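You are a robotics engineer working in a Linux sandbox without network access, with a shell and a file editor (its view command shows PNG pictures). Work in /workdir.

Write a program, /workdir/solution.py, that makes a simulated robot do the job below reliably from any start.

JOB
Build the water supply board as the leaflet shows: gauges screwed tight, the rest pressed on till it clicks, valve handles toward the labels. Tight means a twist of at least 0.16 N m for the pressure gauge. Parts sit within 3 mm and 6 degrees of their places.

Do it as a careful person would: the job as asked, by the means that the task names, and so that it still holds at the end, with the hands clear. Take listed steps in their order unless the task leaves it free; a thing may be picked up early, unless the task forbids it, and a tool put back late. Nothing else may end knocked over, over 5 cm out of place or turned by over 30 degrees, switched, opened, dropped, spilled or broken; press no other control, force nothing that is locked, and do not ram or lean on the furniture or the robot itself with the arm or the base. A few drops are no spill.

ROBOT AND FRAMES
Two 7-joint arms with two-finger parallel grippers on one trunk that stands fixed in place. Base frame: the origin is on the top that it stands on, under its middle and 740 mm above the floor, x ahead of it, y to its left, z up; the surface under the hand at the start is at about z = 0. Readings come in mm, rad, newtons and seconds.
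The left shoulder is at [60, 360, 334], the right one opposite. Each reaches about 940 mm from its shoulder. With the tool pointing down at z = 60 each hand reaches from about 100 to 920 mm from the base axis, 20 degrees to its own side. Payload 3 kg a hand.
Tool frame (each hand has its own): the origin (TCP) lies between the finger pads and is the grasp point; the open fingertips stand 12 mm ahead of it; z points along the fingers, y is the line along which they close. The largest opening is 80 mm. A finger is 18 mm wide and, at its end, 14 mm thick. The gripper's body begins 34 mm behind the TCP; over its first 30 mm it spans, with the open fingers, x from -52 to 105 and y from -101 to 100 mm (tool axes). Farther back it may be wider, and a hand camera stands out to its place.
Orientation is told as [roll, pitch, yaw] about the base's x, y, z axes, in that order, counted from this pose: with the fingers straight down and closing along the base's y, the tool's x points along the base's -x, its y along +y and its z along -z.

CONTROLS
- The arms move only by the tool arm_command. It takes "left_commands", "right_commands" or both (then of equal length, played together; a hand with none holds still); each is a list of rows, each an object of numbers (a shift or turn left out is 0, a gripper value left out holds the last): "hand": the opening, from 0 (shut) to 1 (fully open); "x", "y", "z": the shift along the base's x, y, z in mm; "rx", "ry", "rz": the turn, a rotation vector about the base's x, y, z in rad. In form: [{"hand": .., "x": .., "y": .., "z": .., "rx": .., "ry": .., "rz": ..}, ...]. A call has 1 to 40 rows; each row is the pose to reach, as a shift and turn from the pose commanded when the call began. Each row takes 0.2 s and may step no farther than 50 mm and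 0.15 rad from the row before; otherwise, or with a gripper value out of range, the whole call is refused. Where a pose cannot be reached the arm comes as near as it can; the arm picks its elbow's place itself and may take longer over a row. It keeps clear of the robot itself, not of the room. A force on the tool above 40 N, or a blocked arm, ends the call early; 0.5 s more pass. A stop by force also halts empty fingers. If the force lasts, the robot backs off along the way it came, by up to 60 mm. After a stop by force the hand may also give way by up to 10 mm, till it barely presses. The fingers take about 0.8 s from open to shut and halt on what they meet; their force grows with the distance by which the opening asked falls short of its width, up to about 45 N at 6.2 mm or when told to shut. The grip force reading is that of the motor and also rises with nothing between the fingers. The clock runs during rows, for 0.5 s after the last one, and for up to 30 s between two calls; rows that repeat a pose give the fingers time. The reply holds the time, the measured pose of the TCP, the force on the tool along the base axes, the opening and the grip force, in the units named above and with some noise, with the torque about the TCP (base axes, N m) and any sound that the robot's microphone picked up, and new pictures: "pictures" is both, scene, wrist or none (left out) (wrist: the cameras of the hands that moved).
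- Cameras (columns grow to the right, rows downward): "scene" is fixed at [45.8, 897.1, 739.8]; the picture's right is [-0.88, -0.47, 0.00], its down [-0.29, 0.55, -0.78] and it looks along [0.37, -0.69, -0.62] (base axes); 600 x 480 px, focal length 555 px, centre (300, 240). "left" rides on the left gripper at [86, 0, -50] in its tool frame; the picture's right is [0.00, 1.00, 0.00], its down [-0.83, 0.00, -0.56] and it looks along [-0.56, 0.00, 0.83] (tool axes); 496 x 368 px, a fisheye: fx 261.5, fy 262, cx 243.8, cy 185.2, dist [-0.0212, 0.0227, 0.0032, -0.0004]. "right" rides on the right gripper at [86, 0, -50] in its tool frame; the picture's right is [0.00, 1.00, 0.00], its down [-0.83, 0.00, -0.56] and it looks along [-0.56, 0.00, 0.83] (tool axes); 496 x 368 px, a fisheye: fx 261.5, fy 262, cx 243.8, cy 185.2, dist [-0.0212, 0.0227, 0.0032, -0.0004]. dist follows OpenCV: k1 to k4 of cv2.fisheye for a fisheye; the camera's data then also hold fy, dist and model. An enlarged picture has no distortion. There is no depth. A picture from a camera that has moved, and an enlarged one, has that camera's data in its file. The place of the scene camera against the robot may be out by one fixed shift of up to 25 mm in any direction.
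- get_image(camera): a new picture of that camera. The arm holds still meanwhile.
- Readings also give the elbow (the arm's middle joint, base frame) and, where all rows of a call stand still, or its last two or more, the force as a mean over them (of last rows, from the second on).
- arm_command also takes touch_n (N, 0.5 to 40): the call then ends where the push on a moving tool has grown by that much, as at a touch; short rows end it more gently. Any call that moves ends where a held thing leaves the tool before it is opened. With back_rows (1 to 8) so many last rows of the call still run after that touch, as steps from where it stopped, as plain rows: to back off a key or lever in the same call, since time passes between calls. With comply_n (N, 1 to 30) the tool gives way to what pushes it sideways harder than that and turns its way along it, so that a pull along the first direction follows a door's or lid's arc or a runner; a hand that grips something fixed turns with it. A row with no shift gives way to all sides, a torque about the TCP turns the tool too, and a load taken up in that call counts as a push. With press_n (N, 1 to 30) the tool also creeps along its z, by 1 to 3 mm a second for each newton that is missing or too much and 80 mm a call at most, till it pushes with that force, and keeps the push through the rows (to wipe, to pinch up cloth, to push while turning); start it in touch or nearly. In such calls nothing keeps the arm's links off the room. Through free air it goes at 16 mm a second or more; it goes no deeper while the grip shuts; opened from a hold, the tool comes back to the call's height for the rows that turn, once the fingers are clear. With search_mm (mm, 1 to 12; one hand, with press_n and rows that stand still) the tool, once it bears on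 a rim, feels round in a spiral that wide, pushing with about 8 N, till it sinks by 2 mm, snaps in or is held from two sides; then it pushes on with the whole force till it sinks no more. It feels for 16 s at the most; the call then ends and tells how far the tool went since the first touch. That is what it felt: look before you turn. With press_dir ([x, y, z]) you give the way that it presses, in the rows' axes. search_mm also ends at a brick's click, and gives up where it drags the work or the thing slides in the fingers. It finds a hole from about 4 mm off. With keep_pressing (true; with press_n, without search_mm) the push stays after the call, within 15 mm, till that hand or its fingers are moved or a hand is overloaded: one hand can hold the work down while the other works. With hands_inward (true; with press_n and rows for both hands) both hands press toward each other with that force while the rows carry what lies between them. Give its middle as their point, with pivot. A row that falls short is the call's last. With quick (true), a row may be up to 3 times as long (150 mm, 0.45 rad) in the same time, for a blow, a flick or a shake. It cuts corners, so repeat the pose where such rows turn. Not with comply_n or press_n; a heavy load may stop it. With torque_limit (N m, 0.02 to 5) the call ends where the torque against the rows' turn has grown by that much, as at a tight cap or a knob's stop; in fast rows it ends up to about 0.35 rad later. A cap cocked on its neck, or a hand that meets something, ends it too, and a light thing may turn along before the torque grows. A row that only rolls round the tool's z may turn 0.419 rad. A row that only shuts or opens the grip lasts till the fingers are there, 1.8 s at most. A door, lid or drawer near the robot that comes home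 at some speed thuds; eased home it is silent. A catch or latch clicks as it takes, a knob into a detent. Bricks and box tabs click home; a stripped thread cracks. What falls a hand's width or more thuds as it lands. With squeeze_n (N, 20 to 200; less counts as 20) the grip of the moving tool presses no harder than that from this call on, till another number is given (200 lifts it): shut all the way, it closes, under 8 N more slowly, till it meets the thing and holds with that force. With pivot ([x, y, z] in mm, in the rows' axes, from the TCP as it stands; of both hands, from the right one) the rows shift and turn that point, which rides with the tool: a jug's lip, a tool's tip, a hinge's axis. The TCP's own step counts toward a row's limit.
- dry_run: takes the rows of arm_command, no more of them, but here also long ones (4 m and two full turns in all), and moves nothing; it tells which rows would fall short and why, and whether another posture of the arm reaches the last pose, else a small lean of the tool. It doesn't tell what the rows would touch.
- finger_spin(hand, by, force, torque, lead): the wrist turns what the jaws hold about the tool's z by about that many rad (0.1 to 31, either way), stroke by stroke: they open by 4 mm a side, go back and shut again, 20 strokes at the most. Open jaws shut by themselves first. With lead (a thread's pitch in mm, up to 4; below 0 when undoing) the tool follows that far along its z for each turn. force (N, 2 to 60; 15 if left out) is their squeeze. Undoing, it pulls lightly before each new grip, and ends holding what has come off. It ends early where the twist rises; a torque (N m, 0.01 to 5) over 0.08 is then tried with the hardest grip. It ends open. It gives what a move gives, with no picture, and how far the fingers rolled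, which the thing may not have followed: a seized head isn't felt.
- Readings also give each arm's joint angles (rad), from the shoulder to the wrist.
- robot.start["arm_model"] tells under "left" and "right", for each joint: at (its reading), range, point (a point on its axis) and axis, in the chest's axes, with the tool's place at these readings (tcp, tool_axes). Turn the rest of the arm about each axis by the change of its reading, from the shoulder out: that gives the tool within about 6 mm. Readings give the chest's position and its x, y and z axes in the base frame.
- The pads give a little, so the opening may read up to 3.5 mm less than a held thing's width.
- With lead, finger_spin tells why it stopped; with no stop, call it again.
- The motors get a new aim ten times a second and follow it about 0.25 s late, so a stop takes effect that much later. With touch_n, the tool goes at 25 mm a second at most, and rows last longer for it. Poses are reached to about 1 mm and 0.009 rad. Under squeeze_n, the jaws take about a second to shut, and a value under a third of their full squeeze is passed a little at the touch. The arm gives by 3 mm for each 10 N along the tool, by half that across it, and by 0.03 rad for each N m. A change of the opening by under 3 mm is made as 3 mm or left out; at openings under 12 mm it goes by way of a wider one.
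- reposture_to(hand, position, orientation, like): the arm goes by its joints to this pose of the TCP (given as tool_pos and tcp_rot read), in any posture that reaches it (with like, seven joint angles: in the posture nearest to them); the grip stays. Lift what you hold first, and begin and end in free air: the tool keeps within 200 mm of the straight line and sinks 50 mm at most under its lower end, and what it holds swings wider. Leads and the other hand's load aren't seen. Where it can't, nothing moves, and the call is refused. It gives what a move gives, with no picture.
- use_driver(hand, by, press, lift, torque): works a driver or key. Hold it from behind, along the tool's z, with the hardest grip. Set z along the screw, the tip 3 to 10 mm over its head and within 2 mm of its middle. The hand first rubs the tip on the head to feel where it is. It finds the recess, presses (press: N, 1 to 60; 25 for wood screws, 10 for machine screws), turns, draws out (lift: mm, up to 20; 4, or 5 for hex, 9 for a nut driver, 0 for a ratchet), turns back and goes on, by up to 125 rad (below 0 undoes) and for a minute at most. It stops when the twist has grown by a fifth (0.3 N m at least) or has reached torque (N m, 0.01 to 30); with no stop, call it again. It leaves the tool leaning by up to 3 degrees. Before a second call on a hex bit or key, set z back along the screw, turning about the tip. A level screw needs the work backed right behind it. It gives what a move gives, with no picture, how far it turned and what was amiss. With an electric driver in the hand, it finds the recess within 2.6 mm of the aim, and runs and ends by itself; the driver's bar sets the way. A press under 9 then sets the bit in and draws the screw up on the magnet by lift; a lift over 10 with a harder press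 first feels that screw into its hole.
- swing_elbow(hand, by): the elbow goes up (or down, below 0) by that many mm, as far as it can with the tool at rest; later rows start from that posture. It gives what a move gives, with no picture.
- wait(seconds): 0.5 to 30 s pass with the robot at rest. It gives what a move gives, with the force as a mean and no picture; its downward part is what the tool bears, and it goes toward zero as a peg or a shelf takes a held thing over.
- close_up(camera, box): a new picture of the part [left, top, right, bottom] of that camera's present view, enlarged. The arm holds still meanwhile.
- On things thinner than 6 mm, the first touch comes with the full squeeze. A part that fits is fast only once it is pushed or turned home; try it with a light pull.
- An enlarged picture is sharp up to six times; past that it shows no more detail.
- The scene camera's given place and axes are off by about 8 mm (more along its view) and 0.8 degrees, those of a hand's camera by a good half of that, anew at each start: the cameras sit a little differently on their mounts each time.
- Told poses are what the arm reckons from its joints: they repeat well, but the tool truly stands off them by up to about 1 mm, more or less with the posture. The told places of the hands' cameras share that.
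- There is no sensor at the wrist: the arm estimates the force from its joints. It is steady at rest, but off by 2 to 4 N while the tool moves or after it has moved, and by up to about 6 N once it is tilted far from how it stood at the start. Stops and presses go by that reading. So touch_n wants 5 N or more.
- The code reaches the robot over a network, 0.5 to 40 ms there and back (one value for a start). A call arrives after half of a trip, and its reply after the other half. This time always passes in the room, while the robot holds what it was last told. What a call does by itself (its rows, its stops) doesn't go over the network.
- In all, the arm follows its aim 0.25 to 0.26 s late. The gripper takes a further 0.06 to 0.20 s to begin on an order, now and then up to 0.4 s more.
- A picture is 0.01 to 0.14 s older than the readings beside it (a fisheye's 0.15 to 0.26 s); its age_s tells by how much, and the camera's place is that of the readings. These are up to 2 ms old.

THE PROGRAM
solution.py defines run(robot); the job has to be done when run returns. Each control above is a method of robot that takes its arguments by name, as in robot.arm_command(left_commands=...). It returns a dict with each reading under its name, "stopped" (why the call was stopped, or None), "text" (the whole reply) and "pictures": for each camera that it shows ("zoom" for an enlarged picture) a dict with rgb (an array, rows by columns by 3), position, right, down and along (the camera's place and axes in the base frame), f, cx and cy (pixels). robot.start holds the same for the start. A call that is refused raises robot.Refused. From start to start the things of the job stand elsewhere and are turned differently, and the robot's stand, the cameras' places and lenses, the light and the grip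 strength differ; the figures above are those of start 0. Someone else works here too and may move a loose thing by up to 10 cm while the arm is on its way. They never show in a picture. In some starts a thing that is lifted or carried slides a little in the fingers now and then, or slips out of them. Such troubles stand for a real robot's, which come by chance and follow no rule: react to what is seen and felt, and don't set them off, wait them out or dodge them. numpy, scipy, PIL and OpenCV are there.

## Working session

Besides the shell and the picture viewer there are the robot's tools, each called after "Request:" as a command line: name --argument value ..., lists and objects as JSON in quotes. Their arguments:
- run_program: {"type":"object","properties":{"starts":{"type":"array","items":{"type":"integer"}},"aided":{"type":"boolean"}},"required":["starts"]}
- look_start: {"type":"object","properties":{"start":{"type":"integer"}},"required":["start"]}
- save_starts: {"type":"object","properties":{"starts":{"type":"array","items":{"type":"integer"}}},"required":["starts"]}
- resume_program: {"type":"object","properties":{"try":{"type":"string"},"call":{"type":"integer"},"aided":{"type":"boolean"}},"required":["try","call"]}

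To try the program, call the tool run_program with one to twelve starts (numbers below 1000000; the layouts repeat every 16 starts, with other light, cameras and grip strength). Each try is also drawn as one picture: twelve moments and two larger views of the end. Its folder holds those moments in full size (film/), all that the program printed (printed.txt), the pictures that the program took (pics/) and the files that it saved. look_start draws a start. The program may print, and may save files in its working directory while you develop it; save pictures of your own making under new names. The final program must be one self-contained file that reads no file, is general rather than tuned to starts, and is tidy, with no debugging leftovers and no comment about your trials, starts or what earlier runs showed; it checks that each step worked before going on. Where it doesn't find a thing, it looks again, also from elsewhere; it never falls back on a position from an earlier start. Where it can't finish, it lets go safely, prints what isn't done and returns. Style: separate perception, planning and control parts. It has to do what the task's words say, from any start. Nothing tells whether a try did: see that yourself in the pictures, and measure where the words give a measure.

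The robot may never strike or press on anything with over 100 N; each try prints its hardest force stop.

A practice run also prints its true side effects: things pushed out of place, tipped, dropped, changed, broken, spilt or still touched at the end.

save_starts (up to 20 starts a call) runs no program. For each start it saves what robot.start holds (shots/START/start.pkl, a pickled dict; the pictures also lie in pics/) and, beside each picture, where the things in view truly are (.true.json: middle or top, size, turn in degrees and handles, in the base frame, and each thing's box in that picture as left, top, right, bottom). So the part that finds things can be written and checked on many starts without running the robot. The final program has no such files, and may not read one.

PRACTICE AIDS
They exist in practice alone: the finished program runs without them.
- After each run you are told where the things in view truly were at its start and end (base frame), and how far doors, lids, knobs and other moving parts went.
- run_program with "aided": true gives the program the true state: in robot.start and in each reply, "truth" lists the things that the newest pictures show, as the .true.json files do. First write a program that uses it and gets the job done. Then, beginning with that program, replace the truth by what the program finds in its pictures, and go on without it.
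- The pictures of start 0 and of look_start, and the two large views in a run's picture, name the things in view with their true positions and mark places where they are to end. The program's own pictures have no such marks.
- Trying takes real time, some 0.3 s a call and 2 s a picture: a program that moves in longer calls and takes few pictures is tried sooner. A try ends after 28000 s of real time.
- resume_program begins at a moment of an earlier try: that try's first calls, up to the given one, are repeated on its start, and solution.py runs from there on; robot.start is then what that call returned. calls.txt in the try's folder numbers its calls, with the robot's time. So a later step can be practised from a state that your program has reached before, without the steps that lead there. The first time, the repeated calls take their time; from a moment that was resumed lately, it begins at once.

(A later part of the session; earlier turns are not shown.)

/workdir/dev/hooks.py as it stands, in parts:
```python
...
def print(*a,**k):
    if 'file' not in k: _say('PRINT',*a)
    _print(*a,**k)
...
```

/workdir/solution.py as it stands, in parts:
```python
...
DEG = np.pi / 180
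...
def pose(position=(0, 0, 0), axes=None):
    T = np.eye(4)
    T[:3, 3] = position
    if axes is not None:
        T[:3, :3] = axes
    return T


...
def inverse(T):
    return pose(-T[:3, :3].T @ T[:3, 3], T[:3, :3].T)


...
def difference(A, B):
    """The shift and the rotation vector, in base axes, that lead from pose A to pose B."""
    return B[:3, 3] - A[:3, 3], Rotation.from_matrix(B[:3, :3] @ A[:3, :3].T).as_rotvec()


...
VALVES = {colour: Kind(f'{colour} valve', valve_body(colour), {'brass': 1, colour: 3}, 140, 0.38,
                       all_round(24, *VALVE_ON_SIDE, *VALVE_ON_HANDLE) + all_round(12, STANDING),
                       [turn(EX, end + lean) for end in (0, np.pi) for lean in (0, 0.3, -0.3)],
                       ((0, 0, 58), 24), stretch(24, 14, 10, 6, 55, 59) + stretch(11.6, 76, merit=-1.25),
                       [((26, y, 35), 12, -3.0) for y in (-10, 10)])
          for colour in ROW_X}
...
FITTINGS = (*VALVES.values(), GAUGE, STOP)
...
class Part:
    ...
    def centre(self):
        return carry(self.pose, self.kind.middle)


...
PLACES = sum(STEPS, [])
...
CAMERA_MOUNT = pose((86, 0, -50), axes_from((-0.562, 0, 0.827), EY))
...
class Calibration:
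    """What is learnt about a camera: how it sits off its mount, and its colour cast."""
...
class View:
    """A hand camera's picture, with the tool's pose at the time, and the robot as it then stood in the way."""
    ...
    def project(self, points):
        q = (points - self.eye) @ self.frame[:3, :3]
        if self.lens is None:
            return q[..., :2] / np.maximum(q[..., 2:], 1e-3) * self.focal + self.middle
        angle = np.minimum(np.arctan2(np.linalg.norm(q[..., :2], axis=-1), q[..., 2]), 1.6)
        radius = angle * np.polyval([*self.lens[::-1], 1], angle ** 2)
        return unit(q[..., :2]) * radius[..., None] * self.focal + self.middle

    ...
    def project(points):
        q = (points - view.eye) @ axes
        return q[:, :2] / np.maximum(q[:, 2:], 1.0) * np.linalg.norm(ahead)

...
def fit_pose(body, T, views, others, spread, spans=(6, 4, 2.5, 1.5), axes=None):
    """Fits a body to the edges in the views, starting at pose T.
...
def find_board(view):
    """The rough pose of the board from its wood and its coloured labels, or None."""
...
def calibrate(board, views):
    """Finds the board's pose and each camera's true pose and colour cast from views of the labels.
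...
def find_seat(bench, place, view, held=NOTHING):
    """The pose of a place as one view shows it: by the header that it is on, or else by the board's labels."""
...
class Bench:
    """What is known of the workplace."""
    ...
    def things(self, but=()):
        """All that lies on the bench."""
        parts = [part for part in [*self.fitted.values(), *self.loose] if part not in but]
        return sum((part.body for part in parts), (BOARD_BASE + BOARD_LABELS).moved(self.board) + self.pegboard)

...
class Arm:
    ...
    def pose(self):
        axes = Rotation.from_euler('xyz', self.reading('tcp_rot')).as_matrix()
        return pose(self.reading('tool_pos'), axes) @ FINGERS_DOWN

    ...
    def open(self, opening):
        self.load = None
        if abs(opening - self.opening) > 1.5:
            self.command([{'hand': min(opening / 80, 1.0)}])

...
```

```bash
cd /workdir; export OMP_NUM_THREADS=1 OPENBLAS_NUM_THREADS=1; cat > dev/t_z5.py <<'EOF'
# measures each fitting against its header, in the last pictures of a try
import sys,glob,json
from PIL import Image
exec(open('/workdir/my/solution_v14.py').read())
def load(f,cal):
    d=json.load(open(f)); d['rgb']=np.array(Image.open(f[:-4]+'png').convert('RGB'))
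    F=pose(d['position'],Rotation.from_matrix(np.array([d['right'],d['down'],d['along']]).T).as_matrix())
    return View(d,F@inverse(CAMERA_MOUNT),cal)
for run in sys.argv[1:]:
    fs=sorted(glob.glob(f'/workdir/runs/{run}/pics/*.json'),key=lambda f:int(f.split('/')[-1].split('_')[0]))
    cal=Calibration(); first=[f for f in fs if f.endswith('_left.json')]
    board=find_board(load([f for f in first if 3<int(f.split('/')[-1].split('_')[0])<30][0],cal))
    board,sc=calibrate(board,[load(f,cal) for f in [f for f in fs if 'zoom' in f][:7]])
    b=Bench(board); b.fitted={p:Part(p.kind,b.seat(p)) for p in PLACES}
    views=[load(f,cal) for f in fs[-12:]]
    print(run,'board',board[:3,3].round(1),'label scores',np.round(sc,2))
    for p in PLACES:
        if p.kind not in FITTINGS: continue
        part=b.fitted[p]; v=min(views,key=lambda v:np.linalg.norm(v.project(part.centre)-v.size/2)/v.focal[0])
        seat=find_seat(b,p,v); T,s=fit_pose(p.kind.body,seat,[v],b.things([part]),(3,3,0.5,1e-4,1e-4,0.2 if p.kind in VALVES.values() else 1e-4),(6,4,3,2,1.2))
        m,r=difference(seat,T); print('  %-12s at %s off %s mm, %.1f deg, score %.2f'%(p.kind.name,part.centre.round(),m.round(1),r[2]/DEG,s))
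EOF
python dev/t_z5.py 045_start123 045_start128; cmp solution.py runs/045_start131/solution.py && echo "solution.py is the tried one"; grep -c slipped runs/045_start*/printed.txt; grep -h Setback runs/045_start*/printed.txt | sed -E 's/the (red |blue |end )?[a-z]+ (slipped|has moved).*/\2/' | sort | uniq -c; grep -n "#" solution.py | grep -v "====" 
```

```text
045_start123 board [ 3.301e+02 -3.700e+00  3.000e-01] label scores [0.97 0.91 0.97 0.98 0.86 0.95 0.97]
  end stop     at [274. -15.  88.] off [-0.2  0.2  0. ] mm, 0.0 deg, score 0.91
  gauge        at [274. 115.  89.] off [-0.6  0.3  0.1] mm, 0.0 deg, score 0.93
  end stop     at [386. -16.  88.] off [-0.5  0.   0. ] mm, -0.0 deg, score 1.00
  end stop     at [ 386. -136.   88.] off [ 0.5  0.1 -0. ] mm, 0.0 deg, score 0.93
  gauge        at [386. 114.  89.] off [ 0.4 -0.   0.1] mm, -0.0 deg, score 0.95
  blue valve   at [266.  45. 112.] off [ 0.  -0.2  0. ] mm, 0.2 deg, score 0.81
  blue valve   at [266. -75. 112.] off [-0.1 -0.9  0.1] mm, -3.0 deg, score 0.83
  blue valve   at [ 266. -135.  112.] off [-0.  -0.6  0. ] mm, -2.7 deg, score 0.81
  red valve    at [378.  44. 112.] off [0.3 0.1 0.1] mm, -0.5 deg, score 0.80
  red valve    at [378. -76. 112.] off [ 0.8 -0.5  0.1] mm, -1.5 deg, score 0.75
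045_start128 board [ 3.301e+02 -4.300e+00  3.000e-01] label scores [0.99 0.89 0.98 0.95 0.96 0.93 0.96]
  end stop     at [274. -16.  88.] off [0.  0.2 0. ] mm, 0.0 deg, score 1.00
  gauge        at [275. 114.  89.] off [-0.3  0.4  0. ] mm, 0.0 deg, score 0.92
  end stop     at [386. -17.  88.] off [-0.4  0.2  0. ] mm, 0.0 deg, score 1.00
  end stop     at [ 385. -137.   88.] off [ 0.5 -0.1  0. ] mm, 0.0 deg, score 0.94
  gauge        at [387. 113.  89.] off [0.7 0.1 0. ] mm, -0.0 deg, score 0.95
  blue valve   at [267.  44. 112.] off [0.3 0.2 0. ] mm, -0.3 deg, score 0.82
  blue valve   at [266. -76. 112.] off [ 0.2 -1.1  0.1] mm, -2.6 deg, score 0.80
  blue valve   at [ 265. -136.  112.] off [ 0.1 -0.6 -0. ] mm, -2.2 deg, score 0.84
  red valve    at [379.  43. 112.] off [0.6 0.4 0.1] mm, 0.8 deg, score 0.76
  red valve    at [378. -77. 112.] off [ 0.3 -0.4  0. ] mm, -2.0 deg, score 0.74
solution.py is the tried one
runs/045_start120/printed.txt:1
runs/045_start121/printed.txt:1
runs/045_start122/printed.txt:0
runs/045_start123/printed.txt:1
runs/045_start124/printed.txt:2
runs/045_start125/printed.txt:1
runs/045_start126/printed.txt:0
runs/045_start127/printed.txt:0
runs/045_start128/printed.txt:2
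runs/045_start129/printed.txt:3
runs/045_start130/printed.txt:0
runs/045_start131/printed.txt:0
      3 Setback: has moved
      1 Setback: no blue valve was found.
      2 Setback: no end stop was found.
     11 Setback: slipped
      1 Setback: the hands found no way to meet.
19:# Geometry
204:# Models: the parts, the workplace and the robot
207:# A fitting's frame has its origin in the mouth (a gauge's: the end of the thread) and z along its axis.
208:# A valve's handle stands out along x. A header's frame has its origin under its middle, z along the
209:# stubs and y toward the coloured end, like the board's.
354:# The leaflet's steps, in its order. The row next to the leaflet comes last, which keeps the gap between them open.
382:# The bench in the board's frame. The leaflet is a plinth, a sheet and its prop, with room for how they may stand.
409:# Each arm in Craig's convention, its joint ranges, and balls (x, y, z, radius) that cover each link.
439:# Kinematics
520:# The robot won't take a hand close to the columns of its arms.
526:# Perception: pictures, colours and the fitting of models
670:DARK_RIM = 0.35  # Brass darkens toward its outline, and so looks this much smaller than it is.
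785:# Perception: finding the board and the parts
1173:# Planning
1232:# What an arm carries counts as one more of its links.
1853:# Control
2120:# The job
```

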